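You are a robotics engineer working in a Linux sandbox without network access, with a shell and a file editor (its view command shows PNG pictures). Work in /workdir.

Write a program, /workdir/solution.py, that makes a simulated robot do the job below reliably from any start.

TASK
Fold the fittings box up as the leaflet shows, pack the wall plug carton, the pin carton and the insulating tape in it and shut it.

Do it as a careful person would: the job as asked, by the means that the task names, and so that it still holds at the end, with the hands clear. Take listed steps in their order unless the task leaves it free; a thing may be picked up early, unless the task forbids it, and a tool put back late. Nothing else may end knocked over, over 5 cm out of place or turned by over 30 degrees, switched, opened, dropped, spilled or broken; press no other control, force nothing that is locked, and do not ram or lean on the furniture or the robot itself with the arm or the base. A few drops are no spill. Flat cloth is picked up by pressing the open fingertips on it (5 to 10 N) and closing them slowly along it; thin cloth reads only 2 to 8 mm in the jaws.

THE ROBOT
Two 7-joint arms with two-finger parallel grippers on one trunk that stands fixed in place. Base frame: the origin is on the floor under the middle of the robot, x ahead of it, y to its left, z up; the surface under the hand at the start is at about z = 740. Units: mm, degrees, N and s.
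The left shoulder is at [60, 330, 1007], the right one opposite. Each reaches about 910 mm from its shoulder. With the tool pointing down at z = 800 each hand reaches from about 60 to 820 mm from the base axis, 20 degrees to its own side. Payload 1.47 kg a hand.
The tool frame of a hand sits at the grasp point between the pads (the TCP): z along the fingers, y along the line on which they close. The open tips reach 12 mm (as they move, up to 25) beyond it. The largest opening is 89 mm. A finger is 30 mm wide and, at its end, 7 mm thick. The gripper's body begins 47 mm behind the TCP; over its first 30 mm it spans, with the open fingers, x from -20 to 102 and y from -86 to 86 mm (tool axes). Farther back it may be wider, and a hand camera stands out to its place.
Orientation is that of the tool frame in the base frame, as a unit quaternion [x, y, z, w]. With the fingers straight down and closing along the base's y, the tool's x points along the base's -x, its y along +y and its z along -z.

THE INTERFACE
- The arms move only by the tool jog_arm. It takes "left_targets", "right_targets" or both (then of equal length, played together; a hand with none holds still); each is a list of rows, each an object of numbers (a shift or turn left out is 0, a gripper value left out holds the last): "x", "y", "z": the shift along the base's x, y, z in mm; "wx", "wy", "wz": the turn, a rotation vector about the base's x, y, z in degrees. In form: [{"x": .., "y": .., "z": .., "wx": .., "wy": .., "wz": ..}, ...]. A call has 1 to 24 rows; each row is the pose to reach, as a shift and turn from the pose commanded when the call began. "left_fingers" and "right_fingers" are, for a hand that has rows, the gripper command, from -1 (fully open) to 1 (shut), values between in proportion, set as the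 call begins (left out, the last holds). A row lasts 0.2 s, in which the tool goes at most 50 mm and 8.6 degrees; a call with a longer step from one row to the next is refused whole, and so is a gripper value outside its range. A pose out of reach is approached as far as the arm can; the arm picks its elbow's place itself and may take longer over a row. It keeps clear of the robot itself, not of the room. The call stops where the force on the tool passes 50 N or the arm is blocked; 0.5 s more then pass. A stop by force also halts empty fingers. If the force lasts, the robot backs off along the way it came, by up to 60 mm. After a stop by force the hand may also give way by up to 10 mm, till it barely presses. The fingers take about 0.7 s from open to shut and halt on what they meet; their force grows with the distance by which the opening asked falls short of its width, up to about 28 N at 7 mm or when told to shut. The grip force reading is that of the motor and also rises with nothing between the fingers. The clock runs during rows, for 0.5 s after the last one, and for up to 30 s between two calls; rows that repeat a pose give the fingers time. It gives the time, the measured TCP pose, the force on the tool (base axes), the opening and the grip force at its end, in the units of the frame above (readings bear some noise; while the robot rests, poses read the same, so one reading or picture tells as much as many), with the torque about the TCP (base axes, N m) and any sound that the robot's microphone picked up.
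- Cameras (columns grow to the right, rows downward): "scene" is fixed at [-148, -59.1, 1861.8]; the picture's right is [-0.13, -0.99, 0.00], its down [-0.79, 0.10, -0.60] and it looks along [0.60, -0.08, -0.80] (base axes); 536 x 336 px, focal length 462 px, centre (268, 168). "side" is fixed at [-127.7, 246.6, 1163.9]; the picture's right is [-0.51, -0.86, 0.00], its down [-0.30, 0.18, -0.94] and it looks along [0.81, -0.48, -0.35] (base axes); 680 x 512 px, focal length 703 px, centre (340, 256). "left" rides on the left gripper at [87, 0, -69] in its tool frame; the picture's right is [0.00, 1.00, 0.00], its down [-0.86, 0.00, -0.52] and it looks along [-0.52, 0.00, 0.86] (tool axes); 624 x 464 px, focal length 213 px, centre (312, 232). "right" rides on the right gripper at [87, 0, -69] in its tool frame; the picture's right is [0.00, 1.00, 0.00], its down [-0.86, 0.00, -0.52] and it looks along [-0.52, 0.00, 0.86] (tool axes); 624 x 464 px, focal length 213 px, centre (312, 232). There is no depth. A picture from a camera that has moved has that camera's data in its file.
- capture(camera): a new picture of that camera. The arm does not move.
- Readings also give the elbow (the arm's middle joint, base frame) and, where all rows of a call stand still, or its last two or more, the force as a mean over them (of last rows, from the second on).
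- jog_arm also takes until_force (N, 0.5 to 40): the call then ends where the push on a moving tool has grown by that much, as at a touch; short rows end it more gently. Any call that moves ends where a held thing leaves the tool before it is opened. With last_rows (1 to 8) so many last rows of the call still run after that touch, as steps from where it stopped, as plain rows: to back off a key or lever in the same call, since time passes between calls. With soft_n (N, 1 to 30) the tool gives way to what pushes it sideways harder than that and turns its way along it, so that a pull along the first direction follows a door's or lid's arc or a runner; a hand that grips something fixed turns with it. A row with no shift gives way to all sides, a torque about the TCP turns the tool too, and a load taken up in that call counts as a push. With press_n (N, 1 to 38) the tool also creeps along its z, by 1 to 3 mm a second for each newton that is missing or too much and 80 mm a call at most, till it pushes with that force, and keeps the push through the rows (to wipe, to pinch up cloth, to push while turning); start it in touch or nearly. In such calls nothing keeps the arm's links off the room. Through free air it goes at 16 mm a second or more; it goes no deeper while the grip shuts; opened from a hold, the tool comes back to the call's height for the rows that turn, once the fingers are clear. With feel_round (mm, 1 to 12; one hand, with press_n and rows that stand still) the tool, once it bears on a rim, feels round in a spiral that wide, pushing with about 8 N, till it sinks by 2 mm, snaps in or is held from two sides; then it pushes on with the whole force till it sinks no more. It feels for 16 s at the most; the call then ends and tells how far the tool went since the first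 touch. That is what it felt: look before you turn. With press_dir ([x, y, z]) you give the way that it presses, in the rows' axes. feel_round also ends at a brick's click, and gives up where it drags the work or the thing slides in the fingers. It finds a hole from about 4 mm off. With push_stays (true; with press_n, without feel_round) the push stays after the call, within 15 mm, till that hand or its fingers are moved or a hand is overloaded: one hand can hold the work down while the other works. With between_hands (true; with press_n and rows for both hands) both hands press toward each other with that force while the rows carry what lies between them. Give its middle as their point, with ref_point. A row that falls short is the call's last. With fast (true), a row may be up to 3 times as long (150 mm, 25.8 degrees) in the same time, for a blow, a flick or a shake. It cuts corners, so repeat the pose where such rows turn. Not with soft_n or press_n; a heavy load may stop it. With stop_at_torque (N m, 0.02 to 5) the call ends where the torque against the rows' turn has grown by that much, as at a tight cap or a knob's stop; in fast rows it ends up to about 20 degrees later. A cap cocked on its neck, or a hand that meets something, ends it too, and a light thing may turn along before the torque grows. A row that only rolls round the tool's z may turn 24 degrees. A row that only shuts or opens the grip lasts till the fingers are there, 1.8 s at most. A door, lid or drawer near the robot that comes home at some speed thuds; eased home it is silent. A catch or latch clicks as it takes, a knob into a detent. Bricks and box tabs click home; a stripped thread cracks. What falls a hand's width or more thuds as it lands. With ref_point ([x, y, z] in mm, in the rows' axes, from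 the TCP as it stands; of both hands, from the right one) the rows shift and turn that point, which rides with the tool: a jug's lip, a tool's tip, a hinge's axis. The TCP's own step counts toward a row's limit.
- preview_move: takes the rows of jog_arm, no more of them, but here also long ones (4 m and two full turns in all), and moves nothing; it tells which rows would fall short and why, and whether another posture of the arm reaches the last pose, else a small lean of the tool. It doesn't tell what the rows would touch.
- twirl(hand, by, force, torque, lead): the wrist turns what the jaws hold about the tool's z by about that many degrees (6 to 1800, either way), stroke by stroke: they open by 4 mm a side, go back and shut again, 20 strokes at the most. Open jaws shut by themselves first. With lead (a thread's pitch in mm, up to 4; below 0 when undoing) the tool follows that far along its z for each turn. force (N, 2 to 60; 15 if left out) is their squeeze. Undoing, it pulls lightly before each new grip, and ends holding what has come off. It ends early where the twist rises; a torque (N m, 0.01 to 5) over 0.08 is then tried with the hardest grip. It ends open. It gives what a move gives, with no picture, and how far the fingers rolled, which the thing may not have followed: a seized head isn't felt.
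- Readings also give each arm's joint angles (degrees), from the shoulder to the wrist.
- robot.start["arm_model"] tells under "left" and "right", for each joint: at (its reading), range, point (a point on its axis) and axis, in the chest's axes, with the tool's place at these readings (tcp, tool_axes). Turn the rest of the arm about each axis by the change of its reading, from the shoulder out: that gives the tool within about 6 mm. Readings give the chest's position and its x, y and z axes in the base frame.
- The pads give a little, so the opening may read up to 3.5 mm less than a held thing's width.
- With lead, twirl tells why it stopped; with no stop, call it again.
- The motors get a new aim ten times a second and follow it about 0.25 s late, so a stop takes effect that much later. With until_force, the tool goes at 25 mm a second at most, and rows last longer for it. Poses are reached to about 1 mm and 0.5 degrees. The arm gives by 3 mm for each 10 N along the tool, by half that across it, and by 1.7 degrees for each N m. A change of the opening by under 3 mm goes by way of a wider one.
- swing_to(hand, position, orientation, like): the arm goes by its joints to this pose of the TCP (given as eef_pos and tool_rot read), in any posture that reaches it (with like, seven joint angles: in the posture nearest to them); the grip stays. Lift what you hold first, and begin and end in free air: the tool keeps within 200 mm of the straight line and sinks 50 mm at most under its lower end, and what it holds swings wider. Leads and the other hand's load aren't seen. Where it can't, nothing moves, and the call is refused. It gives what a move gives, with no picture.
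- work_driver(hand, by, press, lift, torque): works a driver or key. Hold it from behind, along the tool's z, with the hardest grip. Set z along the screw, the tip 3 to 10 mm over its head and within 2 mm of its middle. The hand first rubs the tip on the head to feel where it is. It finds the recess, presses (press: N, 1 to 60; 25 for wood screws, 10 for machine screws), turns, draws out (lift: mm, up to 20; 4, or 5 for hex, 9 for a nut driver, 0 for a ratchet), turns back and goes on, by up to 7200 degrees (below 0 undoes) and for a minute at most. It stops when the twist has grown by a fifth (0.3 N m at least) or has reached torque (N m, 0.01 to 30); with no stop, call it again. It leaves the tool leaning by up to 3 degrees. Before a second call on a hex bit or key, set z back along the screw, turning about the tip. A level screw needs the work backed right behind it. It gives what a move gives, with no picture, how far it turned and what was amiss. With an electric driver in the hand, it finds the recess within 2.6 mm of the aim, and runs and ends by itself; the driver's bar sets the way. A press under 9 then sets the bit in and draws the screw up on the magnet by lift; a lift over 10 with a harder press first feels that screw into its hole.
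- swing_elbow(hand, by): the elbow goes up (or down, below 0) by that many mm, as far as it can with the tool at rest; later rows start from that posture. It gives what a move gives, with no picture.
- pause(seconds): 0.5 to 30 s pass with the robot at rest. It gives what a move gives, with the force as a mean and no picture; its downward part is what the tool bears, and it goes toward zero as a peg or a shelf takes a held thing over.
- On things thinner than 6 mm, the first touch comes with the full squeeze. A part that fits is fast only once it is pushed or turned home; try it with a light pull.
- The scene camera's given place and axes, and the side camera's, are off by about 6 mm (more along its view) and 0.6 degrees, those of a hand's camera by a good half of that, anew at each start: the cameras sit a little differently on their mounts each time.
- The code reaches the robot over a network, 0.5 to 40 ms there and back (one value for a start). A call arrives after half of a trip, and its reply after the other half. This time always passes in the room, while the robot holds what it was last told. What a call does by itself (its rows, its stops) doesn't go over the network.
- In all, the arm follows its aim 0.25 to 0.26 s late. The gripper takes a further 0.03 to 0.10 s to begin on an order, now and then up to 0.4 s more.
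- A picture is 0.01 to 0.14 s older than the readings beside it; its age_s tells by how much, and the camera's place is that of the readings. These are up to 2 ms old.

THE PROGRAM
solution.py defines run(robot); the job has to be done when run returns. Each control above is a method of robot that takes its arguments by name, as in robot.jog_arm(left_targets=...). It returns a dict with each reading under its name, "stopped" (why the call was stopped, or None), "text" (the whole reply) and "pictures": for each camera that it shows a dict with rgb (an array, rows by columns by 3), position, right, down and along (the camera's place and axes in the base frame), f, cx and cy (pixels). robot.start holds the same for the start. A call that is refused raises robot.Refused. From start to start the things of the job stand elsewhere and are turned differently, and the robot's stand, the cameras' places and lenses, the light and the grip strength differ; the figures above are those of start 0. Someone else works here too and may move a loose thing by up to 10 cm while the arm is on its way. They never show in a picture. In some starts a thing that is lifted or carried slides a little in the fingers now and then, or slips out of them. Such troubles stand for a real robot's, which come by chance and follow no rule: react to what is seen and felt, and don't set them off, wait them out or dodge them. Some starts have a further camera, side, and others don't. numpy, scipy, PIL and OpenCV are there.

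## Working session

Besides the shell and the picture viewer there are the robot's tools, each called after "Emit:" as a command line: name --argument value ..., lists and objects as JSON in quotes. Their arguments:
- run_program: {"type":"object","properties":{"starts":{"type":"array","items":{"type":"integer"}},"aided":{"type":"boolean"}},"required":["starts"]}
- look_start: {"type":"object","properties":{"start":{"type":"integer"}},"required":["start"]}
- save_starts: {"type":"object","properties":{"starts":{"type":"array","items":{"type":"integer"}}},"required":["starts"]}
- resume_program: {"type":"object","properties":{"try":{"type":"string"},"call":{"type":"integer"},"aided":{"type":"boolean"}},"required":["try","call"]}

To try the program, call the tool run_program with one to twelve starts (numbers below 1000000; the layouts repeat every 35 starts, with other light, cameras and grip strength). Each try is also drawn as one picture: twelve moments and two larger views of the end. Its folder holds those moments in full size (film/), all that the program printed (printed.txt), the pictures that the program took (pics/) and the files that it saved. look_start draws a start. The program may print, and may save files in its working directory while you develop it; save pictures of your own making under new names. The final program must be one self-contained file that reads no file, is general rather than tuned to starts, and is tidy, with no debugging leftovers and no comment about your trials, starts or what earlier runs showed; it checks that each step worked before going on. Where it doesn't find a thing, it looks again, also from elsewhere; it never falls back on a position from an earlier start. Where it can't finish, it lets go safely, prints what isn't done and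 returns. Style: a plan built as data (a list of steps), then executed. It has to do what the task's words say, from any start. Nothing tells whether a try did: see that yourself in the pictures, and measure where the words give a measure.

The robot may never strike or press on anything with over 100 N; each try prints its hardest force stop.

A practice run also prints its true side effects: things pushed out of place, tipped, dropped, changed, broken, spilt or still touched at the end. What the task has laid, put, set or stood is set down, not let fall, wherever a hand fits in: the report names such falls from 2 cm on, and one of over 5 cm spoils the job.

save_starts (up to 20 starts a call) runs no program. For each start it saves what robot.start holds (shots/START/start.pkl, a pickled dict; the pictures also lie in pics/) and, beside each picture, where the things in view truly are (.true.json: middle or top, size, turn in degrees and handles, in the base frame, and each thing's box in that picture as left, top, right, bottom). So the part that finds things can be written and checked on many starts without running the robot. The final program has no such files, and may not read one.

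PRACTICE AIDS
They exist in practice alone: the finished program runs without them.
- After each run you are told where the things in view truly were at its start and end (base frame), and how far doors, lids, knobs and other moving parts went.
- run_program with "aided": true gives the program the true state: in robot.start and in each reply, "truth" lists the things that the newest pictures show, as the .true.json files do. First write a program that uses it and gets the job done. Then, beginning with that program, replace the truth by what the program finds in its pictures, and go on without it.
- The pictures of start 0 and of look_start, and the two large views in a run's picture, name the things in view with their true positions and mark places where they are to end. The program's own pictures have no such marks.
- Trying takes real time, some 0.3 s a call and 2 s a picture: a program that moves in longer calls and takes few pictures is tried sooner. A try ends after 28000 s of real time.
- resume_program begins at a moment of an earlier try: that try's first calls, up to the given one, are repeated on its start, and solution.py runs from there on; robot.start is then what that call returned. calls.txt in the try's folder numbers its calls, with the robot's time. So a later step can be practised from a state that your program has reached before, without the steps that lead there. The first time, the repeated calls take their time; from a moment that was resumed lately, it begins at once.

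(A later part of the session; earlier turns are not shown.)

Emit:
run_program --starts '[2103,2113,2120,3013,3023,3030,3058,3065]' --aided true

```text
start 2103: the program ran to its end; ended at 553 s after 310 calls; force stops 0; side effects: none; picture: runs/079_start2103/film.png
truly, at the start (base frame, mm): fittings box middle [617.0, 18.0, 741.0], turned -77.0 degrees; wall plug carton middle [774.0, 318.0, 749.0], turned -96.0 degrees; fittings box inside top [621.0, 19.0, 742.0], turned -77.0 degrees; pin carton middle [713.0, -204.0, 748.0], turned -21.0 degrees; insulating tape middle [625.0, 261.0, 748.0], turned -72.0 degrees; fittings box left inner wall middle [581.0, 177.0, 741.0], turned to -0.0 degrees (shut 90.0, open 0.0); fittings box right front ear middle [568.0, -95.0, 741.0], turned to -0.0 degrees (shut 90.0, open 0.0); fittings box left wall top middle [587.0, 150.0, 741.0], turned to -0.0 degrees (shut 90.0, open 0.0); fittings box front wall middle [545.0, 2.0, 741.0], turned to 0.0 degrees (shut 90.0, open 0.0); fittings box left outer wall middle [593.0, 122.0, 741.0], turned to -0.0 degrees (shut 90.0, open 0.0); wide washer middle [560.0, -303.0, 759.0], turned 0.0 degrees; fittings box right outer wall middle [641.0, -86.0, 741.0], turned to -0.0 degrees (shut 90.0, open 0.0); fittings box right wall top middle [647.0, -114.0, 741.0], turned to -0.0 degrees (shut 90.0, open 0.0); fittings box left back ear middle [666.0, 131.0, 741.0], turned to 0.0 degrees (shut 90.0, open 0.0); fittings box right inner wall middle [653.0, -141.0, 741.0], turned to -0.0 degrees (shut 90.0, open 0.0); fittings box left front ear middle [524.0, 99.0, 741.0], turned to -0.0 degrees (shut 90.0, open 0.0)
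truly, at the end (base frame, mm): fittings box middle [538.0, -7.0, 741.0], turned -85.0 degrees; wall plug carton middle [538.0, 24.0, 751.0], turned -174.0 degrees; fittings box inside top [542.0, -7.0, 742.0], turned -85.0 degrees; pin carton middle [542.0, -36.0, 750.0], turned 5.0 degrees; insulating tape middle [544.0, 17.0, 768.0], turned -73.0 degrees; wide washer middle [560.0, -413.0, 759.0], turned 0.0 degrees; wide washer middle [560.0, -358.0, 759.0], turned 0.0 degrees; wide washer middle [560.0, -468.0, 759.0], turned 0.0 degrees; washer holder middle [560.0, -385.0, 751.0], turned -90.0 degrees; wide washer middle [560.0, -303.0, 759.0], turned 0.0 degrees; dome nut middle [560.0, -550.0, 748.0], turned 0.0 degrees; dome nut middle [560.0, -597.0, 748.0], turned 25.0 degrees; dome nut middle [560.0, -644.0, 748.0], turned 50.0 degrees; bedside shelf middle [685.0, -490.0, 756.0], turned -90.0 degrees; fittings box right wall top middle [546.0, -86.0, 793.0], turned to 92.1 degrees (shut 90.0, open 0.0); dome nut middle [560.0, -691.0, 748.0], turned 75.0 degrees
truly, parts that move: fittings box left inner wall turns from 90 (shut) to 0 (open) degrees: -0 at the start, -0 to 107.6 on the way, 84.1 at the end; fittings box right front ear turns from 90 (shut) to 0 (open) degrees: -0 at the start, -0 to 155 on the way, 89.4 at the end; fittings box left wall top turns from 90 (shut) to 0 (open) degrees: -0 at the start, -0 to 103.4 on the way, 95.1 at the end; fittings box front wall turns from 90 (shut) to 0 (open) degrees: 0 at the start, -0.5 to 90.3 on the way, 86.7 at the end; fittings box left outer wall turns from 90 (shut) to 0 (open) degrees: -0 at the start, -0 to 90.6 on the way, 89.5 at the end; fittings box right outer wall turns from 90 (shut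) to 0 (open) degrees: -0 at the start, -1.7 to 90.6 on the way, 89.5 at the end; fittings box right wall top turns from 90 (shut) to 0 (open) degrees: -0 at the start, -0.1 to 103.3 on the way, 92.1 at the end; fittings box left back ear turns from 90 (shut) to 0 (open) degrees: 0 at the start, 0 to 157.7 on the way, 89.4 at the end
END BW=92? FW=87? LLG=98? L=91? RLG=96? TF=88? | [-1 -1  1] -1 tilt 0

start 2113: the program ran to its end; ended at 255 s after 126 calls; force stops 1, the hardest at 61 N; side effects: fit box front is still touched; fit box flap is still touched; picture: runs/079_start2113/film.png
truly, at the start (base frame, mm): fittings box middle [556.0, 262.0, 741.0], turned 5.0 degrees; wall plug carton middle [333.0, 290.0, 750.0], turned 35.0 degrees; fittings box inside top [556.0, 266.0, 742.0], turned 5.0 degrees; pin carton middle [873.0, 481.0, 748.0], turned -61.0 degrees; insulating tape middle [311.0, 379.0, 748.0], turned 33.0 degrees; fittings box left front ear middle [464.0, 181.0, 741.0], turned to -0.0 degrees (shut 90.0, open 0.0); fittings box front wall middle [563.0, 188.0, 741.0], turned to -0.0 degrees (shut 90.0, open 0.0); fittings box left outer wall middle [450.0, 253.0, 741.0], turned to -0.0 degrees (shut 90.0, open 0.0); fittings box left wall top middle [421.0, 250.0, 741.0], turned to -0.0 degrees (shut 90.0, open 0.0); fittings box left inner wall middle [394.0, 248.0, 741.0], turned to -0.0 degrees (shut 90.0, open 0.0); fittings box right front ear middle [661.0, 198.0, 741.0], turned to -0.0 degrees (shut 90.0, open 0.0); box leaflet middle [608.0, 608.0, 873.0], turned -1.0 degrees; fittings box left back ear middle [451.0, 326.0, 741.0], turned to 0.0 degrees (shut 90.0, open 0.0); fittings box left lid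 wing middle [452.0, 402.0, 741.0], turned to 0.0 degrees (shut 90.0, open 0.0); fittings box right outer wall middle [663.0, 271.0, 741.0], turned to -0.0 degrees (shut 90.0, open 0.0); fittings box back wall middle [550.0, 336.0, 741.0], turned to -0.0 degrees (shut 90.0, open 0.0)
truly, at the end (base frame, mm): fittings box middle [451.0, 215.0, 742.0], turned -67.0 degrees; wall plug carton middle [711.0, 422.0, 749.0], turned -48.0 degrees; fittings box inside top [455.0, 216.0, 743.0], turned -67.0 degrees; pin carton middle [873.0, 481.0, 748.0], turned -61.0 degrees; insulating tape middle [611.0, 442.0, 748.0], turned 142.0 degrees; fittings box left lid wing middle [443.0, 311.0, 839.0], turned to -14.2 degrees (shut 90.0, open 0.0); fittings box right front ear middle [445.0, 104.0, 767.0], turned to 0.7 degrees (shut 90.0, open 0.0); fittings box front wall middle [405.0, 195.0, 768.0], turned to 86.6 degrees (shut 90.0, open 0.0); fittings box right outer wall middle [493.0, 116.0, 743.0], turned to 0.6 degrees (shut 90.0, open 0.0); fittings box right lid wing middle [511.0, 141.0, 838.0], turned to 0.8 degrees (shut 90.0, open 0.0); fittings box tuck flap middle [446.0, 214.0, 899.0], turned to 3.8 degrees (shut 90.0, open 0.0); fittings box lid middle [475.0, 226.0, 836.0], turned to 23.7 degrees (shut 90.0, open 0.0); fittings box right wall top middle [504.0, 90.0, 743.0], turned to -0.0 degrees (shut 90.0, open 0.0); fittings box right back ear middle [534.0, 142.0, 766.0], turned to 0.1 degrees (shut 90.0, open 0.0); fittings box back wall middle [495.0, 234.0, 767.0], turned to 92.4 degrees (shut 90.0, open 0.0); fittings box left back ear middle [445.0, 297.0, 765.0], turned to 91.7 degrees (shut 90.0, open 0.0)
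truly, parts that move: fittings box left front ear turns from 90 (shut) to 0 (open) degrees: -0 at the start, -0 to 163.1 on the way, 94.2 at the end; fittings box front wall turns from 90 (shut) to 0 (open) degrees: -0 at the start, -1.4 to 89.8 on the way, 86.6 at the end; fittings box left outer wall turns from 90 (shut) to 0 (open) degrees: -0 at the start, -0.3 to 0.2 on the way, 0.1 at the end; fittings box left wall top turns from 90 (shut) to 0 (open) degrees: -0 at the start, -0.1 to -0 on the way, -0.1 at the end; fittings box left inner wall turns from 90 (shut) to 0 (open) degrees: -0 at the start, -0.1 to -0 on the way, -0.1 at the end; fittings box right front ear turns from 90 (shut) to 0 (open) degrees: -0 at the start, -0 to 0.7 on the way, 0.7 at the end; fittings box left back ear turns from 90 (shut) to 0 (open) degrees: 0 at the start, 0 to 158.9 on the way, 91.7 at the end; fittings box left lid wing turns from 90 (shut) to 0 (open) degrees: 0 at the start, -14.2 to 0.7 on the way, -14.2 at the end
FAILED 9 hold the walls by the left ears [126]: stopped (left hand): the force on the tool passed its limit at 61 N (the readings are from after the stop); the commanded pose is now the measured one

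start 2120: the program ran to its end; ended at 573 s after 312 calls; force stops 0; side effects: none; picture: runs/079_start2120/film.png
truly, at the start (base frame, mm): fittings box middle [603.0, -55.0, 741.0], turned -111.0 degrees; wall plug carton middle [770.0, 94.0, 749.0], turned -11.0 degrees; fittings box inside top [606.0, -56.0, 742.0], turned -111.0 degrees; pin carton middle [736.0, -352.0, 748.0], turned 118.0 degrees; insulating tape middle [662.0, 176.0, 748.0], turned -150.0 degrees; fittings box right inner wall middle [545.0, -207.0, 741.0], turned to -0.0 degrees (shut 90.0, open 0.0); fittings box right front ear middle [499.0, -122.0, 741.0], turned to -0.0 degrees (shut 90.0, open 0.0); fittings box right wall top middle [554.0, -181.0, 741.0], turned to -0.0 degrees (shut 90.0, open 0.0); fittings box right outer wall middle [564.0, -155.0, 741.0], turned to -0.0 degrees (shut 90.0, open 0.0); fittings box left front ear middle [570.0, 64.0, 741.0], turned to -0.0 degrees (shut 90.0, open 0.0); fittings box right back ear middle [635.0, -174.0, 741.0], turned to 0.0 degrees (shut 90.0, open 0.0); fittings box front wall middle [533.0, -28.0, 741.0], turned to 0.0 degrees (shut 90.0, open 0.0); fittings box left inner wall middle [661.0, 97.0, 741.0], turned to -0.0 degrees (shut 90.0, open 0.0); fittings box left wall top middle [651.0, 71.0, 741.0], turned to -0.0 degrees (shut 90.0, open 0.0); fittings box left outer wall middle [641.0, 45.0, 741.0], turned to -0.0 degrees (shut 90.0, open 0.0); wide washer middle [560.0, -503.0, 759.0], turned 0.0 degrees
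truly, at the end (base frame, mm): fittings box middle [542.0, -16.0, 741.0], turned -87.0 degrees; wall plug carton middle [543.0, 12.0, 751.0], turned 3.0 degrees; fittings box inside top [546.0, -16.0, 742.0], turned -87.0 degrees; pin carton middle [546.0, -48.0, 750.0], turned -178.0 degrees; insulating tape middle [546.0, 9.0, 768.0], turned -163.0 degrees; wide washer middle [560.0, -503.0, 759.0], turned 0.0 degrees; wide washer middle [560.0, -558.0, 759.0], turned 0.0 degrees; washer holder middle [560.0, -585.0, 751.0], turned -90.0 degrees; wide washer middle [560.0, -613.0, 759.0], turned 0.0 degrees; wide washer middle [560.0, -668.0, 759.0], turned 0.0 degrees; fittings box right wall top middle [547.0, -94.0, 793.0], turned to 93.5 degrees (shut 90.0, open 0.0); fittings box right front ear middle [518.0, -96.0, 766.0], turned to 89.4 degrees (shut 90.0, open 0.0); shelf bracket middle [699.0, -495.0, 780.0], turned -86.0 degrees; fittings box right outer wall middle [547.0, -97.0, 767.0], turned to 89.5 degrees (shut 90.0, open 0.0); fittings box right inner wall middle [547.0, -92.0, 767.0], turned to 85.7 degrees (shut 90.0, open 0.0); fittings box right lid wing middle [546.0, -86.0, 772.0], turned to 97.0 degrees (shut 90.0, open 0.0)
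truly, parts that move: fittings box right inner wall turns from 90 (shut) to 0 (open) degrees: -0 at the start, -0 to 106.1 on the way, 85.7 at the end; fittings box right front ear turns from 90 (shut) to 0 (open) degrees: -0 at the start, -0 to 163.8 on the way, 89.4 at the end; fittings box right wall top turns from 90 (shut) to 0 (open) degrees: -0 at the start, -0 to 102.8 on the way, 93.5 at the end; fittings box right outer wall turns from 90 (shut) to 0 (open) degrees: -0 at the start, -1.8 to 90.7 on the way, 89.5 at the end; fittings box left front ear turns from 90 (shut) to 0 (open) degrees: -0 at the start, -0 to 165.6 on the way, 89.4 at the end; fittings box right back ear turns from 90 (shut) to 0 (open) degrees: 0 at the start, -0.4 to 170.5 on the way, 89.4 at the end; fittings box front wall turns from 90 (shut) to 0 (open) degrees: 0 at the start, -0.6 to 89.9 on the way, 87.6 at the end; fittings box left inner wall turns from 90 (shut) to 0 (open) degrees: -0 at the start, -0 to 106.7 on the way, 85.6 at the end
END BW=92? FW=88? LLG=98? L=91? RLG=97 TF=88? | [ 0 -2  1] -0 tilt 0

start 3013: the program ran to its end; ended at 574 s after 323 calls; force stops 0; side effects: none; picture: runs/079_start3013/film.png
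truly, at the start (base frame, mm): fittings box middle [617.0, 18.0, 741.0], turned -77.0 degrees; wall plug carton middle [774.0, 318.0, 749.0], turned -96.0 degrees; fittings box inside top [621.0, 19.0, 742.0], turned -77.0 degrees; pin carton middle [713.0, -204.0, 748.0], turned -21.0 degrees; insulating tape middle [625.0, 261.0, 748.0], turned -72.0 degrees; fittings box right front ear middle [568.0, -95.0, 741.0], turned to -0.0 degrees (shut 90.0, open 0.0); fittings box front wall middle [545.0, 2.0, 741.0], turned to 0.0 degrees (shut 90.0, open 0.0); wide washer middle [560.0, -303.0, 759.0], turned 0.0 degrees; fittings box right outer wall middle [641.0, -86.0, 741.0], turned to -0.0 degrees (shut 90.0, open 0.0); fittings box right wall top middle [647.0, -114.0, 741.0], turned to -0.0 degrees (shut 90.0, open 0.0); fittings box right inner wall middle [653.0, -141.0, 741.0], turned to -0.0 degrees (shut 90.0, open 0.0); fittings box left inner wall middle [581.0, 177.0, 741.0], turned to -0.0 degrees (shut 90.0, open 0.0); fittings box left wall top middle [587.0, 150.0, 741.0], turned to -0.0 degrees (shut 90.0, open 0.0); fittings box left front ear middle [524.0, 99.0, 741.0], turned to -0.0 degrees (shut 90.0, open 0.0); wide washer middle [560.0, -358.0, 759.0], turned 0.0 degrees; fittings box left outer wall middle [593.0, 122.0, 741.0], turned to -0.0 degrees (shut 90.0, open 0.0)
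truly, at the end (base frame, mm): fittings box middle [544.0, -5.0, 741.0], turned -87.0 degrees; wall plug carton middle [541.0, 26.0, 751.0], turned -178.0 degrees; fittings box inside top [548.0, -4.0, 742.0], turned -87.0 degrees; pin carton middle [545.0, -34.0, 750.0], turned 2.0 degrees; insulating tape middle [546.0, 18.0, 768.0], turned -76.0 degrees; wide washer middle [560.0, -413.0, 759.0], turned 0.0 degrees; wide washer middle [560.0, -358.0, 759.0], turned 0.0 degrees; wide washer middle [560.0, -468.0, 759.0], turned 0.0 degrees; washer holder middle [560.0, -385.0, 751.0], turned -90.0 degrees; wide washer middle [560.0, -303.0, 759.0], turned 0.0 degrees; dome nut middle [560.0, -550.0, 748.0], turned 0.0 degrees; dome nut middle [560.0, -597.0, 748.0], turned 25.0 degrees; dome nut middle [560.0, -644.0, 748.0], turned 50.0 degrees; bedside shelf middle [685.0, -490.0, 756.0], turned -90.0 degrees; dome nut middle [560.0, -691.0, 748.0], turned 75.0 degrees; fittings box right wall top middle [548.0, -83.0, 793.0], turned to 92.8 degrees (shut 90.0, open 0.0)
truly, parts that move: fittings box right front ear turns from 90 (shut) to 0 (open) degrees: -0 at the start, -0 to 162.5 on the way, 89.4 at the end; fittings box front wall turns from 90 (shut) to 0 (open) degrees: 0 at the start, -0.9 to 89.9 on the way, 87.2 at the end; fittings box right outer wall turns from 90 (shut) to 0 (open) degrees: -0 at the start, -1.5 to 90.7 on the way, 89.5 at the end; fittings box right wall top turns from 90 (shut) to 0 (open) degrees: -0 at the start, -0 to 102.6 on the way, 92.8 at the end; fittings box right inner wall turns from 90 (shut) to 0 (open) degrees: -0 at the start, -0.1 to 106.7 on the way, 86.4 at the end; fittings box left inner wall turns from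 90 (shut) to 0 (open) degrees: -0 at the start, -0 to 106.6 on the way, 83.7 at the end; fittings box left wall top turns from 90 (shut) to 0 (open) degrees: -0 at the start, -0 to 103.2 on the way, 95.5 at the end; fittings box left front ear turns from 90 (shut) to 0 (open) degrees: -0 at the start, -0 to 161.7 on the way, 89.4 at the end
END BW=92? FW=87? LLG=92? L=91? RLG=94? TF=88? | [0 1 1] -0 tilt 0

start 3023: the program ran to its end; ended at 557 s after 325 calls; force stops 0; side effects: fit box back is still touched; fit box flap is still touched; picture: runs/079_start3023/film.png
truly, at the start (base frame, mm): fittings box middle [556.0, 262.0, 741.0], turned 5.0 degrees; wall plug carton middle [333.0, 290.0, 750.0], turned 35.0 degrees; fittings box inside top [556.0, 266.0, 742.0], turned 5.0 degrees; pin carton middle [873.0, 481.0, 748.0], turned -61.0 degrees; insulating tape middle [311.0, 380.0, 748.0], turned 34.0 degrees; fittings box left front ear middle [464.0, 181.0, 741.0], turned to -0.0 degrees (shut 90.0, open 0.0); fittings box front wall middle [563.0, 188.0, 741.0], turned to -0.0 degrees (shut 90.0, open 0.0); fittings box left lid wing middle [452.0, 403.0, 741.0], turned to 0.0 degrees (shut 90.0, open 0.0); fittings box left outer wall middle [449.0, 253.0, 741.0], turned to -0.0 degrees (shut 90.0, open 0.0); fittings box left wall top middle [421.0, 250.0, 741.0], turned to -0.0 degrees (shut 90.0, open 0.0); box leaflet middle [608.0, 608.0, 873.0], turned -1.0 degrees; fittings box left inner wall middle [394.0, 248.0, 741.0], turned to -0.0 degrees (shut 90.0, open 0.0); fittings box tuck flap middle [537.0, 479.0, 741.0], turned to -0.0 degrees (shut 90.0, open 0.0); fittings box lid middle [543.0, 409.0, 741.0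], turned to -0.0 degrees (shut 90.0, open 0.0); fittings box left back ear middle [451.0, 326.0, 741.0], turned to 0.0 degrees (shut 90.0, open 0.0); fittings box back wall middle [550.0, 336.0, 741.0], turned to -0.0 degrees (shut 90.0, open 0.0)
truly, at the end (base frame, mm): fittings box middle [387.0, 205.0, 741.0], turned -112.0 degrees; wall plug carton middle [402.0, 231.0, 751.0], turned 158.0 degrees; fittings box inside top [391.0, 204.0, 742.0], turned -112.0 degrees; pin carton middle [382.0, 175.0, 750.0], turned -23.0 degrees; insulating tape middle [407.0, 221.0, 769.0], turned 50.0 degrees; fittings box tuck flap middle [423.0, 190.0, 899.0], turned to 64.0 degrees (shut 90.0, open 0.0); fittings box back wall middle [433.0, 186.0, 767.0], turned to 86.1 degrees (shut 90.0, open 0.0); fittings box lid middle [438.0, 184.0, 840.0], turned to 0.0 degrees (shut 90.0, open 0.0); fittings box left back ear middle [444.0, 267.0, 767.0], turned to 89.4 degrees (shut 90.0, open 0.0); fittings box left lid wing middle [448.0, 257.0, 843.0], turned to 95.1 degrees (shut 90.0, open 0.0); fittings box right lid wing middle [394.0, 126.0, 843.0], turned to 96.1 degrees (shut 90.0, open 0.0); fittings box left inner wall middle [416.0, 275.0, 767.0], turned to 83.5 degrees (shut 90.0, open 0.0); fittings box left wall top middle [417.0, 278.0, 793.0], turned to 95.7 degrees (shut 90.0, open 0.0); fittings box left outer wall middle [418.0, 280.0, 767.0], turned to 89.5 degrees (shut 90.0, open 0.0); fittings box right back ear middle [384.0, 121.0, 767.0], turned to 89.4 degrees (shut 90.0, open 0.0); fittings box left front ear middle [390.0, 289.0, 767.0], turned to 89.4 degrees (shut 90.0, open 0.0)
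truly, parts that move: fittings box left front ear turns from 90 (shut) to 0 (open) degrees: -0 at the start, -0 to 167.3 on the way, 89.4 at the end; fittings box front wall turns from 90 (shut) to 0 (open) degrees: -0 at the start, -1.5 to 90 on the way, 86.2 at the end; fittings box left lid wing turns from 90 (shut) to 0 (open) degrees: 0 at the start, -1.1 to 164.4 on the way, 95.1 at the end; fittings box left outer wall turns from 90 (shut) to 0 (open) degrees: -0 at the start, -0.3 to 91.2 on the way, 89.5 at the end; fittings box left wall top turns from 90 (shut) to 0 (open) degrees: -0 at the start, -0.1 to 100.6 on the way, 95.7 at the end; fittings box left inner wall turns from 90 (shut) to 0 (open) degrees: -0 at the start, -0.1 to 108 on the way, 83.5 at the end; fittings box tuck flap turns from 90 (shut) to 0 (open) degrees: -0 at the start, -0.5 to 64 on the way, 64 at the end; fittings box lid turns from 90 (shut) to 0 (open) degrees: -0 at the start, -11.8 to 1.6 on the way, 0 at the end
FAILED 20 fold the tuck [325]: the right arm fell short

start 3030: the program ran to its end; ended at 245 s after 111 calls; force stops 0; side effects: fit box left front ear is still touched; fit box lid is still touched; fit box left dust is still touched; fit box left back ear is still touched; picture: runs/079_start3030/film.png
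truly, at the start (base frame, mm): fittings box middle [603.0, -55.0, 741.0], turned -111.0 degrees; wall plug carton middle [770.0, 94.0, 749.0], turned -11.0 degrees; fittings box inside top [606.0, -56.0, 742.0], turned -111.0 degrees; pin carton middle [736.0, -352.0, 748.0], turned 118.0 degrees; insulating tape middle [662.0, 176.0, 748.0], turned -150.0 degrees; fittings box right front ear middle [499.0, -122.0, 741.0], turned to -0.0 degrees (shut 90.0, open 0.0); fittings box right inner wall middle [545.0, -207.0, 741.0], turned to -0.0 degrees (shut 90.0, open 0.0); fittings box right wall top middle [554.0, -181.0, 741.0], turned to -0.0 degrees (shut 90.0, open 0.0); fittings box right outer wall middle [564.0, -155.0, 741.0], turned to -0.0 degrees (shut 90.0, open 0.0); fittings box front wall middle [533.0, -28.0, 741.0], turned to 0.0 degrees (shut 90.0, open 0.0); fittings box left front ear middle [570.0, 64.0, 741.0], turned to -0.0 degrees (shut 90.0, open 0.0); fittings box right back ear middle [635.0, -174.0, 741.0], turned to 0.0 degrees (shut 90.0, open 0.0); fittings box left outer wall middle [641.0, 45.0, 741.0], turned to -0.0 degrees (shut 90.0, open 0.0); fittings box left wall top middle [651.0, 71.0, 741.0], turned to -0.0 degrees (shut 90.0, open 0.0); fittings box left inner wall middle [661.0, 97.0, 741.0], turned to -0.0 degrees (shut 90.0, open 0.0); fittings box back wall middle [672.0, -82.0, 741.0], turned to -0.0 degrees (shut 90.0, open 0.0)
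truly, at the end (base frame, mm): fittings box middle [530.0, 20.0, 741.0], turned -90.0 degrees; wall plug carton middle [671.0, -258.0, 749.0], turned -36.0 degrees; fittings box inside top [534.0, 20.0, 742.0], turned -90.0 degrees; pin carton middle [736.0, -352.0, 748.0], turned 118.0 degrees; insulating tape middle [714.0, 162.0, 748.0], turned -100.0 degrees; fittings box left back ear middle [559.0, 99.0, 766.0], turned to 89.4 degrees (shut 90.0, open 0.0); fittings box left front ear middle [503.0, 99.0, 766.0], turned to 89.1 degrees (shut 90.0, open 0.0); fittings box left outer wall middle [531.0, 127.0, 741.0], turned to 0.1 degrees (shut 90.0, open 0.0); fittings box left wall top middle [531.0, 156.0, 741.0], turned to -0.0 degrees (shut 90.0, open 0.0); fittings box left lid wing middle [590.0, 112.0, 841.0], turned to -1.0 degrees (shut 90.0, open 0.0); fittings box back wall middle [579.0, 20.0, 767.0], turned to 88.4 degrees (shut 90.0, open 0.0); fittings box left inner wall middle [531.0, 183.0, 741.0], turned to -0.0 degrees (shut 90.0, open 0.0); fittings box front wall middle [481.0, 21.0, 767.0], turned to 89.8 degrees (shut 90.0, open 0.0); fittings box lid middle [589.0, 20.0, 840.0], turned to -8.3 degrees (shut 90.0, open 0.0); fittings box tuck flap middle [601.0, 20.0, 909.0], turned to 0.5 degrees (shut 90.0, open 0.0); fittings box right lid wing middle [588.0, -72.0, 841.0], turned to 0.2 degrees (shut 90.0, open 0.0)
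truly, parts that move: fittings box right front ear turns from 90 (shut) to 0 (open) degrees: -0 at the start, -0 to 0.1 on the way, 0 at the end; fittings box right inner wall turns from 90 (shut) to 0 (open) degrees: -0 at the start, -0 to -0 on the way, 0 at the end; fittings box right wall top turns from 90 (shut) to 0 (open) degrees: -0 at the start, -0 to -0 on the way, 0 at the end; fittings box right outer wall turns from 90 (shut) to 0 (open) degrees: -0 at the start, -1.7 to 0.5 on the way, 0.4 at the end; fittings box front wall turns from 90 (shut) to 0 (open) degrees: 0 at the start, -0.8 to 90 on the way, 89.8 at the end; fittings box left front ear turns from 90 (shut) to 0 (open) degrees: -0 at the start, -0 to 165.9 on the way, 89.1 at the end; fittings box right back ear turns from 90 (shut) to 0 (open) degrees: 0 at the start, -0.4 to 0.5 on the way, 0.2 at the end; fittings box left outer wall turns from 90 (shut) to 0 (open) degrees: -0 at the start, -0 to 0.2 on the way, 0.1 at the end
FAILED 9 hold the walls by the left ears [111]: the right arm fell short

start 3058: the program ran to its end; ended at 652 s after 357 calls; force stops 0; side effects: none; picture: runs/079_start3058/film.png
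truly, at the start (base frame, mm): fittings box middle [556.0, 262.0, 741.0], turned 5.0 degrees; wall plug carton middle [333.0, 290.0, 750.0], turned 35.0 degrees; fittings box inside top [556.0, 266.0, 742.0], turned 5.0 degrees; pin carton middle [873.0, 481.0, 748.0], turned -61.0 degrees; insulating tape middle [311.0, 379.0, 748.0], turned 33.0 degrees; fittings box left front ear middle [464.0, 181.0, 741.0], turned to -0.0 degrees (shut 90.0, open 0.0); fittings box front wall middle [563.0, 188.0, 741.0], turned to -0.0 degrees (shut 90.0, open 0.0); fittings box left lid wing middle [452.0, 402.0, 741.0], turned to 0.0 degrees (shut 90.0, open 0.0); fittings box left back ear middle [451.0, 326.0, 741.0], turned to 0.0 degrees (shut 90.0, open 0.0); fittings box left outer wall middle [450.0, 253.0, 741.0], turned to -0.0 degrees (shut 90.0, open 0.0); fittings box left wall top middle [421.0, 250.0, 741.0], turned to -0.0 degrees (shut 90.0, open 0.0); fittings box left inner wall middle [394.0, 248.0, 741.0], turned to -0.0 degrees (shut 90.0, open 0.0); fittings box lid middle [543.0, 409.0, 741.0], turned to -0.0 degrees (shut 90.0, open 0.0); fittings box tuck flap middle [537.0, 479.0, 741.0], turned to -0.0 degrees (shut 90.0, open 0.0); fittings box back wall middle [550.0, 336.0, 741.0], turned to -0.0 degrees (shut 90.0, open 0.0); fittings box right front ear middle [661.0, 198.0, 741.0], turned to -0.0 degrees (shut 90.0, open 0.0)
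truly, at the end (base frame, mm): fittings box middle [393.0, 203.0, 741.0], turned -111.0 degrees; wall plug carton middle [406.0, 229.0, 751.0], turned 159.0 degrees; fittings box inside top [396.0, 201.0, 742.0], turned -111.0 degrees; pin carton middle [385.0, 173.0, 750.0], turned 160.0 degrees; insulating tape middle [409.0, 220.0, 768.0], turned -22.0 degrees; fittings box left wall top middle [420.0, 276.0, 793.0], turned to 94.5 degrees (shut 90.0, open 0.0); fittings box left front ear middle [393.0, 287.0, 767.0], turned to 89.4 degrees (shut 90.0, open 0.0); fittings box left lid wing middle [417.0, 269.0, 772.0], turned to 94.2 degrees (shut 90.0, open 0.0); fittings box left outer wall middle [421.0, 278.0, 767.0], turned to 89.5 degrees (shut 90.0, open 0.0); fittings box left inner wall middle [419.0, 274.0, 767.0], turned to 84.7 degrees (shut 90.0, open 0.0); fittings box left back ear middle [446.0, 267.0, 765.0], turned to 89.4 degrees (shut 90.0, open 0.0); fittings box lid middle [392.0, 203.0, 791.0], turned to 91.0 degrees (shut 90.0, open 0.0); fittings box front wall middle [345.0, 220.0, 767.0], turned to 85.8 degrees (shut 90.0, open 0.0); fittings box tuck flap middle [349.0, 219.0, 766.0], turned to 88.4 degrees (shut 90.0, open 0.0); fittings box back wall middle [437.0, 186.0, 767.0], turned to 91.5 degrees (shut 90.0, open 0.0); box leaflet middle [608.0, 608.0, 873.0], turned -1.0 degrees
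truly, parts that move: fittings box left front ear turns from 90 (shut) to 0 (open) degrees: -0 at the start, -0 to 164.2 on the way, 89.4 at the end; fittings box front wall turns from 90 (shut) to 0 (open) degrees: -0 at the start, -1.3 to 89.9 on the way, 85.8 at the end; fittings box left lid wing turns from 90 (shut) to 0 (open) degrees: 0 at the start, -1.5 to 162.9 on the way, 94.2 at the end; fittings box left back ear turns from 90 (shut) to 0 (open) degrees: 0 at the start, 0 to 162.9 on the way, 89.4 at the end; fittings box left outer wall turns from 90 (shut) to 0 (open) degrees: -0 at the start, -0.1 to 91.1 on the way, 89.5 at the end; fittings box left wall top turns from 90 (shut) to 0 (open) degrees: -0 at the start, -0.1 to 100.6 on the way, 94.5 at the end; fittings box left inner wall turns from 90 (shut) to 0 (open) degrees: -0 at the start, -0.1 to 106.2 on the way, 84.7 at the end; fittings box lid turns from 90 (shut) to 0 (open) degrees: -0 at the start, -9 to 91 on the way, 91 at the end
END BW=92 FW=86 LLG=94 L=91 RLG=94? TF=88 | [-1 -1  1] -1 tilt 0

start 3065: the program ran to its end; ended at 245 s after 112 calls; force stops 0; side effects: fit box left front ear is still touched; fit box lid is still touched; fit box left dust is still touched; fit box left back ear is still touched; picture: runs/079_start3065/film.png
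truly, at the start (base frame, mm): fittings box middle [603.0, -55.0, 741.0], turned -111.0 degrees; wall plug carton middle [770.0, 94.0, 749.0], turned -11.0 degrees; fittings box inside top [606.0, -56.0, 742.0], turned -111.0 degrees; pin carton middle [736.0, -352.0, 748.0], turned 118.0 degrees; insulating tape middle [662.0, 176.0, 748.0], turned -150.0 degrees; fittings box right front ear middle [499.0, -122.0, 741.0], turned to -0.0 degrees (shut 90.0, open 0.0); fittings box right inner wall middle [545.0, -207.0, 741.0], turned to -0.0 degrees (shut 90.0, open 0.0); fittings box right wall top middle [554.0, -181.0, 741.0], turned to -0.0 degrees (shut 90.0, open 0.0); fittings box right outer wall middle [564.0, -155.0, 741.0], turned to -0.0 degrees (shut 90.0, open 0.0); fittings box left front ear middle [570.0, 64.0, 741.0], turned to -0.0 degrees (shut 90.0, open 0.0); fittings box front wall middle [533.0, -28.0, 741.0], turned to 0.0 degrees (shut 90.0, open 0.0); fittings box right back ear middle [635.0, -174.0, 741.0], turned to 0.0 degrees (shut 90.0, open 0.0); fittings box left outer wall middle [641.0, 45.0, 741.0], turned to -0.0 degrees (shut 90.0, open 0.0); fittings box left wall top middle [651.0, 71.0, 741.0], turned to -0.0 degrees (shut 90.0, open 0.0); fittings box left inner wall middle [661.0, 97.0, 741.0], turned to -0.0 degrees (shut 90.0, open 0.0); fittings box back wall middle [672.0, -82.0, 741.0], turned to -0.0 degrees (shut 90.0, open 0.0)
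truly, at the end (base frame, mm): fittings box middle [534.0, 22.0, 741.0], turned -91.0 degrees; wall plug carton middle [667.0, -253.0, 749.0], turned -35.0 degrees; fittings box inside top [538.0, 22.0, 742.0], turned -91.0 degrees; pin carton middle [736.0, -352.0, 748.0], turned 118.0 degrees; insulating tape middle [729.0, 165.0, 748.0], turned -150.0 degrees; fittings box left back ear middle [562.0, 100.0, 765.0], turned to 90.3 degrees (shut 90.0, open 0.0); fittings box left front ear middle [507.0, 101.0, 765.0], turned to 90.2 degrees (shut 90.0, open 0.0); fittings box left outer wall middle [535.0, 129.0, 741.0], turned to 0.1 degrees (shut 90.0, open 0.0); fittings box left wall top middle [535.0, 157.0, 741.0], turned to -0.0 degrees (shut 90.0, open 0.0); fittings box left lid wing middle [591.0, 113.0, 841.0], turned to -0.2 degrees (shut 90.0, open 0.0); fittings box back wall middle [582.0, 22.0, 767.0], turned to 90.4 degrees (shut 90.0, open 0.0); fittings box left inner wall middle [535.0, 185.0, 741.0], turned to -0.0 degrees (shut 90.0, open 0.0); fittings box front wall middle [485.0, 23.0, 767.0], turned to 89.5 degrees (shut 90.0, open 0.0); fittings box lid middle [589.0, 22.0, 840.0], turned to -9.7 degrees (shut 90.0, open 0.0); fittings box tuck flap middle [601.0, 22.0, 909.0], turned to 0.4 degrees (shut 90.0, open 0.0); fittings box right lid wing middle [589.0, -70.0, 841.0], turned to 0.4 degrees (shut 90.0, open 0.0)
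truly, parts that move: fittings box right front ear turns from 90 (shut) to 0 (open) degrees: -0 at the start, -0 to -0 on the way, -0 at the end; fittings box right inner wall turns from 90 (shut) to 0 (open) degrees: -0 at the start, -0.1 to -0 on the way, -0.1 at the end; fittings box right wall top turns from 90 (shut) to 0 (open) degrees: -0 at the start, -0 to -0 on the way, -0 at the end; fittings box right outer wall turns from 90 (shut) to 0 (open) degrees: -0 at the start, -2.3 to 0.6 on the way, 0.4 at the end; fittings box left front ear turns from 90 (shut) to 0 (open) degrees: -0 at the start, -0 to 165.5 on the way, 90.2 at the end; fittings box front wall turns from 90 (shut) to 0 (open) degrees: 0 at the start, -1.1 to 89.8 on the way, 89.5 at the end; fittings box right back ear turns from 90 (shut) to 0 (open) degrees: 0 at the start, -0.5 to 1.1 on the way, 0.1 at the end; fittings box left outer wall turns from 90 (shut) to 0 (open) degrees: -0 at the start, -0.1 to 0.2 on the way, 0.1 at the end
FAILED 9 hold the walls by the left ears [112]: the right arm fell short
```

```bash
cd /workdir; python3 w/an.py 079; for s in 3030 3065 2120; do echo; echo == $s; grep -E "^ *W |posture" runs/079_start$s/log.txt; tail -14 runs/079_start$s/full.txt | head -0; grep -E "^(10[0-9]|11[0-3]) " runs/079_start$s/full.txt | sed 's/  */ /g' | sed 's/^\([0-9]* [a-z_]* [0-9]*\).* l: /\1 l: /' | cut -c1-250 | tail -9; done
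```

```text
079_start2103: <5> Pr160 | <16> shift [220] pin seen 0 true 4 dz 2 tilt 0 | 2043
079_start2113: <4> [56] stleft-tool 0.0 0.0 | <4> look_for [63] insulating tape True insu [0.2 0.7] 0 z8 t0 | <9> Pl195 | <9> [126] stopped: stopped (left hand): the force on the tool passed its limit at 61 N (the readings are from 0.0 2.2 | <9> FAILED stopped (left hand): the force on the tool passed its limit at 61 N (the readings are from after the stop); the commanded pose is now the measu
079_start2120: <5> Pr174 | <19> see[278] f0.78 mv 0.8,4.4,-0.1 ERR 1,-5,1 | 2220
079_start3013: <5> Pr161 | <16> look_for [222] pin carton True pin [-0.7 0.3] -1 z8 t0 | <16> take [222] right tilt 10 180 [635. 228.] False 0.3 pin [-0.7 0.3] -1 z8 t0 | 2119
079_start3023: <9> Pl152 | <16> shift [249] pin seen 4 true 0 dz -0 tilt 0 | <19> Pr311 | <20> FAILED the right arm fell short [ 131 -70 -119 98 -8 84 149] [131 66 -72 127 18 -12 167] BW=86 FW=86? LLG=95 RLG=96 TF=64 | [0 0 1] 0 tilt 0
079_start3030: <5> Pr174 | <9> FAILED the right arm fell short [ 149 -54 -114 111 -61 59 -118] [ 48 41 -34 77 -141 -66 -83] BW=88 FW=90 LBE=89 LFE=89 L=-8 | [ 2 -4 1] 2 tilt 0
079_start3058: <4> look_for [62] insulating tape True insu [-0. 0.6] 0 z8 t0 | <9> Pl154 | <13> Pl153 | <19> Pr185 | 2056
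079_start3065: <5> Pr173 | <9> FAILED the right arm fell short [ 149 -53 -115 111 -60 57 -118] [ 50 41 -37 79 -139 -66 -84] BW=90 FW=90 LBE=90 LFE=90 L=-10 | [ 2 -1 1] -0 tilt 0

== 3030
   W [535.  25.] -91 C [550. -20.] -87 edge 220.0
   posture right [  67.   19.   10.  144.  -96.   79. -108.] cost 174
   posture left [ 139.  -26. -109.  134.  -96.   35.  -77.] cost 84
101 pause 226 l: [559. 228. 866.] F[ 0. -0. -0.] w0.0 [-16 22 10 115 52 65 139] r: [485. -27. 793.] F[ 0. -0. 4.] w1.8 [ 46 47 -30 86 -135 -53 -92]
104 swing_to 234 l: [530. 100. 855.] F[-0. 1. 0.] w0.0 [ 137 -28 -106 134 -97 38 -77] r: [485. -27. 793.] F[0. 0. 4.] w1.8 [ 46 47 -30 86 -135 -53 -92]
105 jog_arm 235 l: [529. 100. 826.] F[-1. -0. -0.] w24.1 [ 142 -32 -111 134 -104 40 -72] r: [485. -27. 793.] F[ 1. -0. 4.] w1.8 [ 46 47 -30 86 -135 -53 -92]
106 jog_arm 236 l: [531. 99. 775.] F[-0. 0. 0.] w24.1 [ 148 -41 -118 132 -115 45 -66] r: [485. -27. 793.] F[0. 0. 4.] w1.8 [ 46 47 -30 86 -135 -53 -92]
107 jog_arm 237 l: [531. 99. 775.] F[-0. 0. 0.] w2.1 [ 148 -41 -118 132 -115 45 -66] r: [485. -27. 793.] F[0. 0. 4.] w1.8 [ 46 47 -30 86 -135 -53 -92]
108 jog_arm 240 l: [539. 100. 772.] F[4. 0. 4.] w2.1 [ 149 -54 -114 111 -61 58 -117] r: [483. -27. 793.] F[-4. -0. 6.] w1.8 [ 46 47 -30 86 -135 -53 -92]
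109 jog_arm 242 l: [538. 100. 772.] F[2. 1. 5.] w2.1 [ 149 -54 -114 111 -61 59 -118] r: [482. -28. 794.] F[-0. 0. 0.] w24.9 [ 46 46 -29 86 -135 -54 -93]
110 jog_arm 243 l: [537. 99. 772.] F[1. 1. 5.] w2.1 [ 149 -54 -114 111 -61 59 -118] r: [487. -22. 903.] F[-1. -0. -1.] w24.9 [ 49 41 -34 77 -141 -66 -83]
111 pause 245 l: [537. 99. 772.] F[1. 1. 5.] w2.1 [ 149 -54 -114 111 -61 59 -118] r: [487. -22. 903.] F[ 0. -0. 0.] w24.9 [ 48 41 -34 77 -141 -66 -83]

== 3065
   W [535.  25.] -91 C [535. -20.] -87 edge 220.0
   posture right [  67.   19.   10.  144.  -96.   79. -108.] cost 173
   posture left [ 142.  -21. -113.  134.  -94.   32.  -76.] cost 80
102 pause 227 l: [559. 234. 866.] F[-0. -0. 0.] w0.3 [-16 22 10 115 52 64 139] r: [486. -26. 793.] F[-0. -1. 4.] w1.7 [ 47 48 -32 86 -133 -54 -93]
105 swing_to 234 l: [530. 101. 855.] F[ 0. -0. -0.] w0.3 [ 140 -24 -110 134 -96 35 -76] r: [486. -26. 793.] F[-0. 0. 4.] w1.7 [ 47 48 -32 86 -133 -54 -93]
106 jog_arm 235 l: [530. 101. 825.] F[ 0. -1. -0.] w24.1 [ 144 -30 -114 133 -103 38 -72] r: [487. -26. 793.] F[ 1. -0. 6.] w1.7 [ 47 48 -32 86 -133 -54 -93]
107 jog_arm 236 l: [530. 101. 775.] F[-1. 0. 0.] w24.1 [ 150 -38 -121 132 -114 42 -65] r: [487. -26. 793.] F[-0. 2. 5.] w1.7 [ 47 48 -32 86 -133 -54 -93]
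108 jog_arm 237 l: [530. 101. 775.] F[0. 1. 0.] w2.0 [ 150 -38 -121 132 -114 42 -65] r: [487. -26. 793.] F[ 0. -0. 4.] w1.7 [ 47 48 -32 86 -133 -54 -93]
109 jog_arm 240 l: [540. 101. 773.] F[3. 3. 7.] w2.0 [ 150 -53 -115 111 -60 57 -118] r: [486. -26. 793.] F[-3. -2. 6.] w1.7 [ 47 48 -32 86 -133 -54 -93]
110 jog_arm 242 l: [540. 101. 773.] F[2. 2. 8.] w2.0 [ 150 -53 -115 111 -60 57 -118] r: [486. -26. 792.] F[ 0. -0. 0.] w24.8 [ 47 48 -32 86 -133 -54 -94]
111 jog_arm 243 l: [539. 100. 773.] F[2. 1. 7.] w2.0 [ 149 -53 -115 111 -60 57 -118] r: [484. -22. 898.] F[ 0. -0. 0.] w24.8 [ 50 41 -37 79 -139 -66 -84]
112 pause 245 l: [539. 100. 773.] F[2. 1. 7.] w2.0 [ 149 -53 -115 111 -60 57 -118] r: [486. -22. 898.] F[-0. 0. 0.] w24.8 [ 50 41 -37 79 -139 -66 -84]

== 2120
   W [534.9  24.8] -91 C [534.9 -20.2] -87 edge 220.0
   posture right [  63.   18.   13.  147.  -99.   79. -107.] cost 174
   posture left [ 138.  -25. -108.  134.  -96.   35.  -76.] cost 80
   posture right [-61.  28.  63. 121.  34.  51. 157.] cost 111
105 jog_arm 229 l: [527. 102. 825.] F[-0. -0. 1.] w24.2 [ 141 -32 -111 134 -104 40 -72] r: [485. -26. 792.] F[0. 1. 3.] w1.9 [ 48 48 -34 86 -131 -55 -94]
106 jog_arm 230 l: [528. 101. 774.] F[-0. 0. 0.] w24.2 [ 148 -40 -119 132 -114 44 -65] r: [485. -26. 792.] F[0. 1. 4.] w1.9 [ 48 48 -34 86 -131 -55 -94]
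107 jog_arm 231 l: [528. 102. 774.] F[-0. 1. 0.] w1.8 [ 148 -40 -119 132 -114 44 -65] r: [485. -26. 792.] F[0. 0. 3.] w1.9 [ 48 48 -34 86 -131 -55 -94]
108 jog_arm 234 l: [538. 103. 772.] F[4. 3. 4.] w1.8 [ 148 -54 -114 111 -61 58 -117] r: [484. -26. 792.] F[-3. -2. 4.] w1.9 [ 48 48 -34 87 -131 -55 -95]
109 jog_arm 236 l: [536. 102. 773.] F[2. 2. 6.] w1.8 [ 148 -54 -114 111 -61 59 -117] r: [483. -26. 792.] F[-0. -0. 0.] w24.8 [ 48 48 -34 87 -131 -54 -95]
110 jog_arm 237 l: [536. 102. 773.] F[1. 1. 6.] w1.8 [ 148 -54 -114 111 -61 59 -117] r: [487. -28. 898.] F[ 0. 0. -0.] w24.8 [ 51 42 -39 79 -137 -66 -86]
111 jog_arm 238 l: [535. 103. 773.] F[-1. -1. 2.] w1.8 [ 148 -54 -114 111 -60 59 -118] r: [488. -28. 898.] F[ 0. -0. -0.] w24.8 [ 50 42 -39 79 -137 -66 -86]
112 jog_arm 240 l: [534. 103. 773.] F[-1. 0. 2.] w1.8 [ 148 -54 -114 111 -60 59 -118] r: [ 424. -104. 940.] F[-0. -1. -1.] w24.8 [ 56 20 -43 103 -147 -62 -89]
113 swing_to 246 l: [535. 104. 773.] F[-1. -0. 4.] w1.8 [ 148 -54 -114 111 -60 59 -118] r: [ 550. -204. 906.] F[-1. -0. -1.] w24.8 [-58 26 60 121 37 52 155]
```

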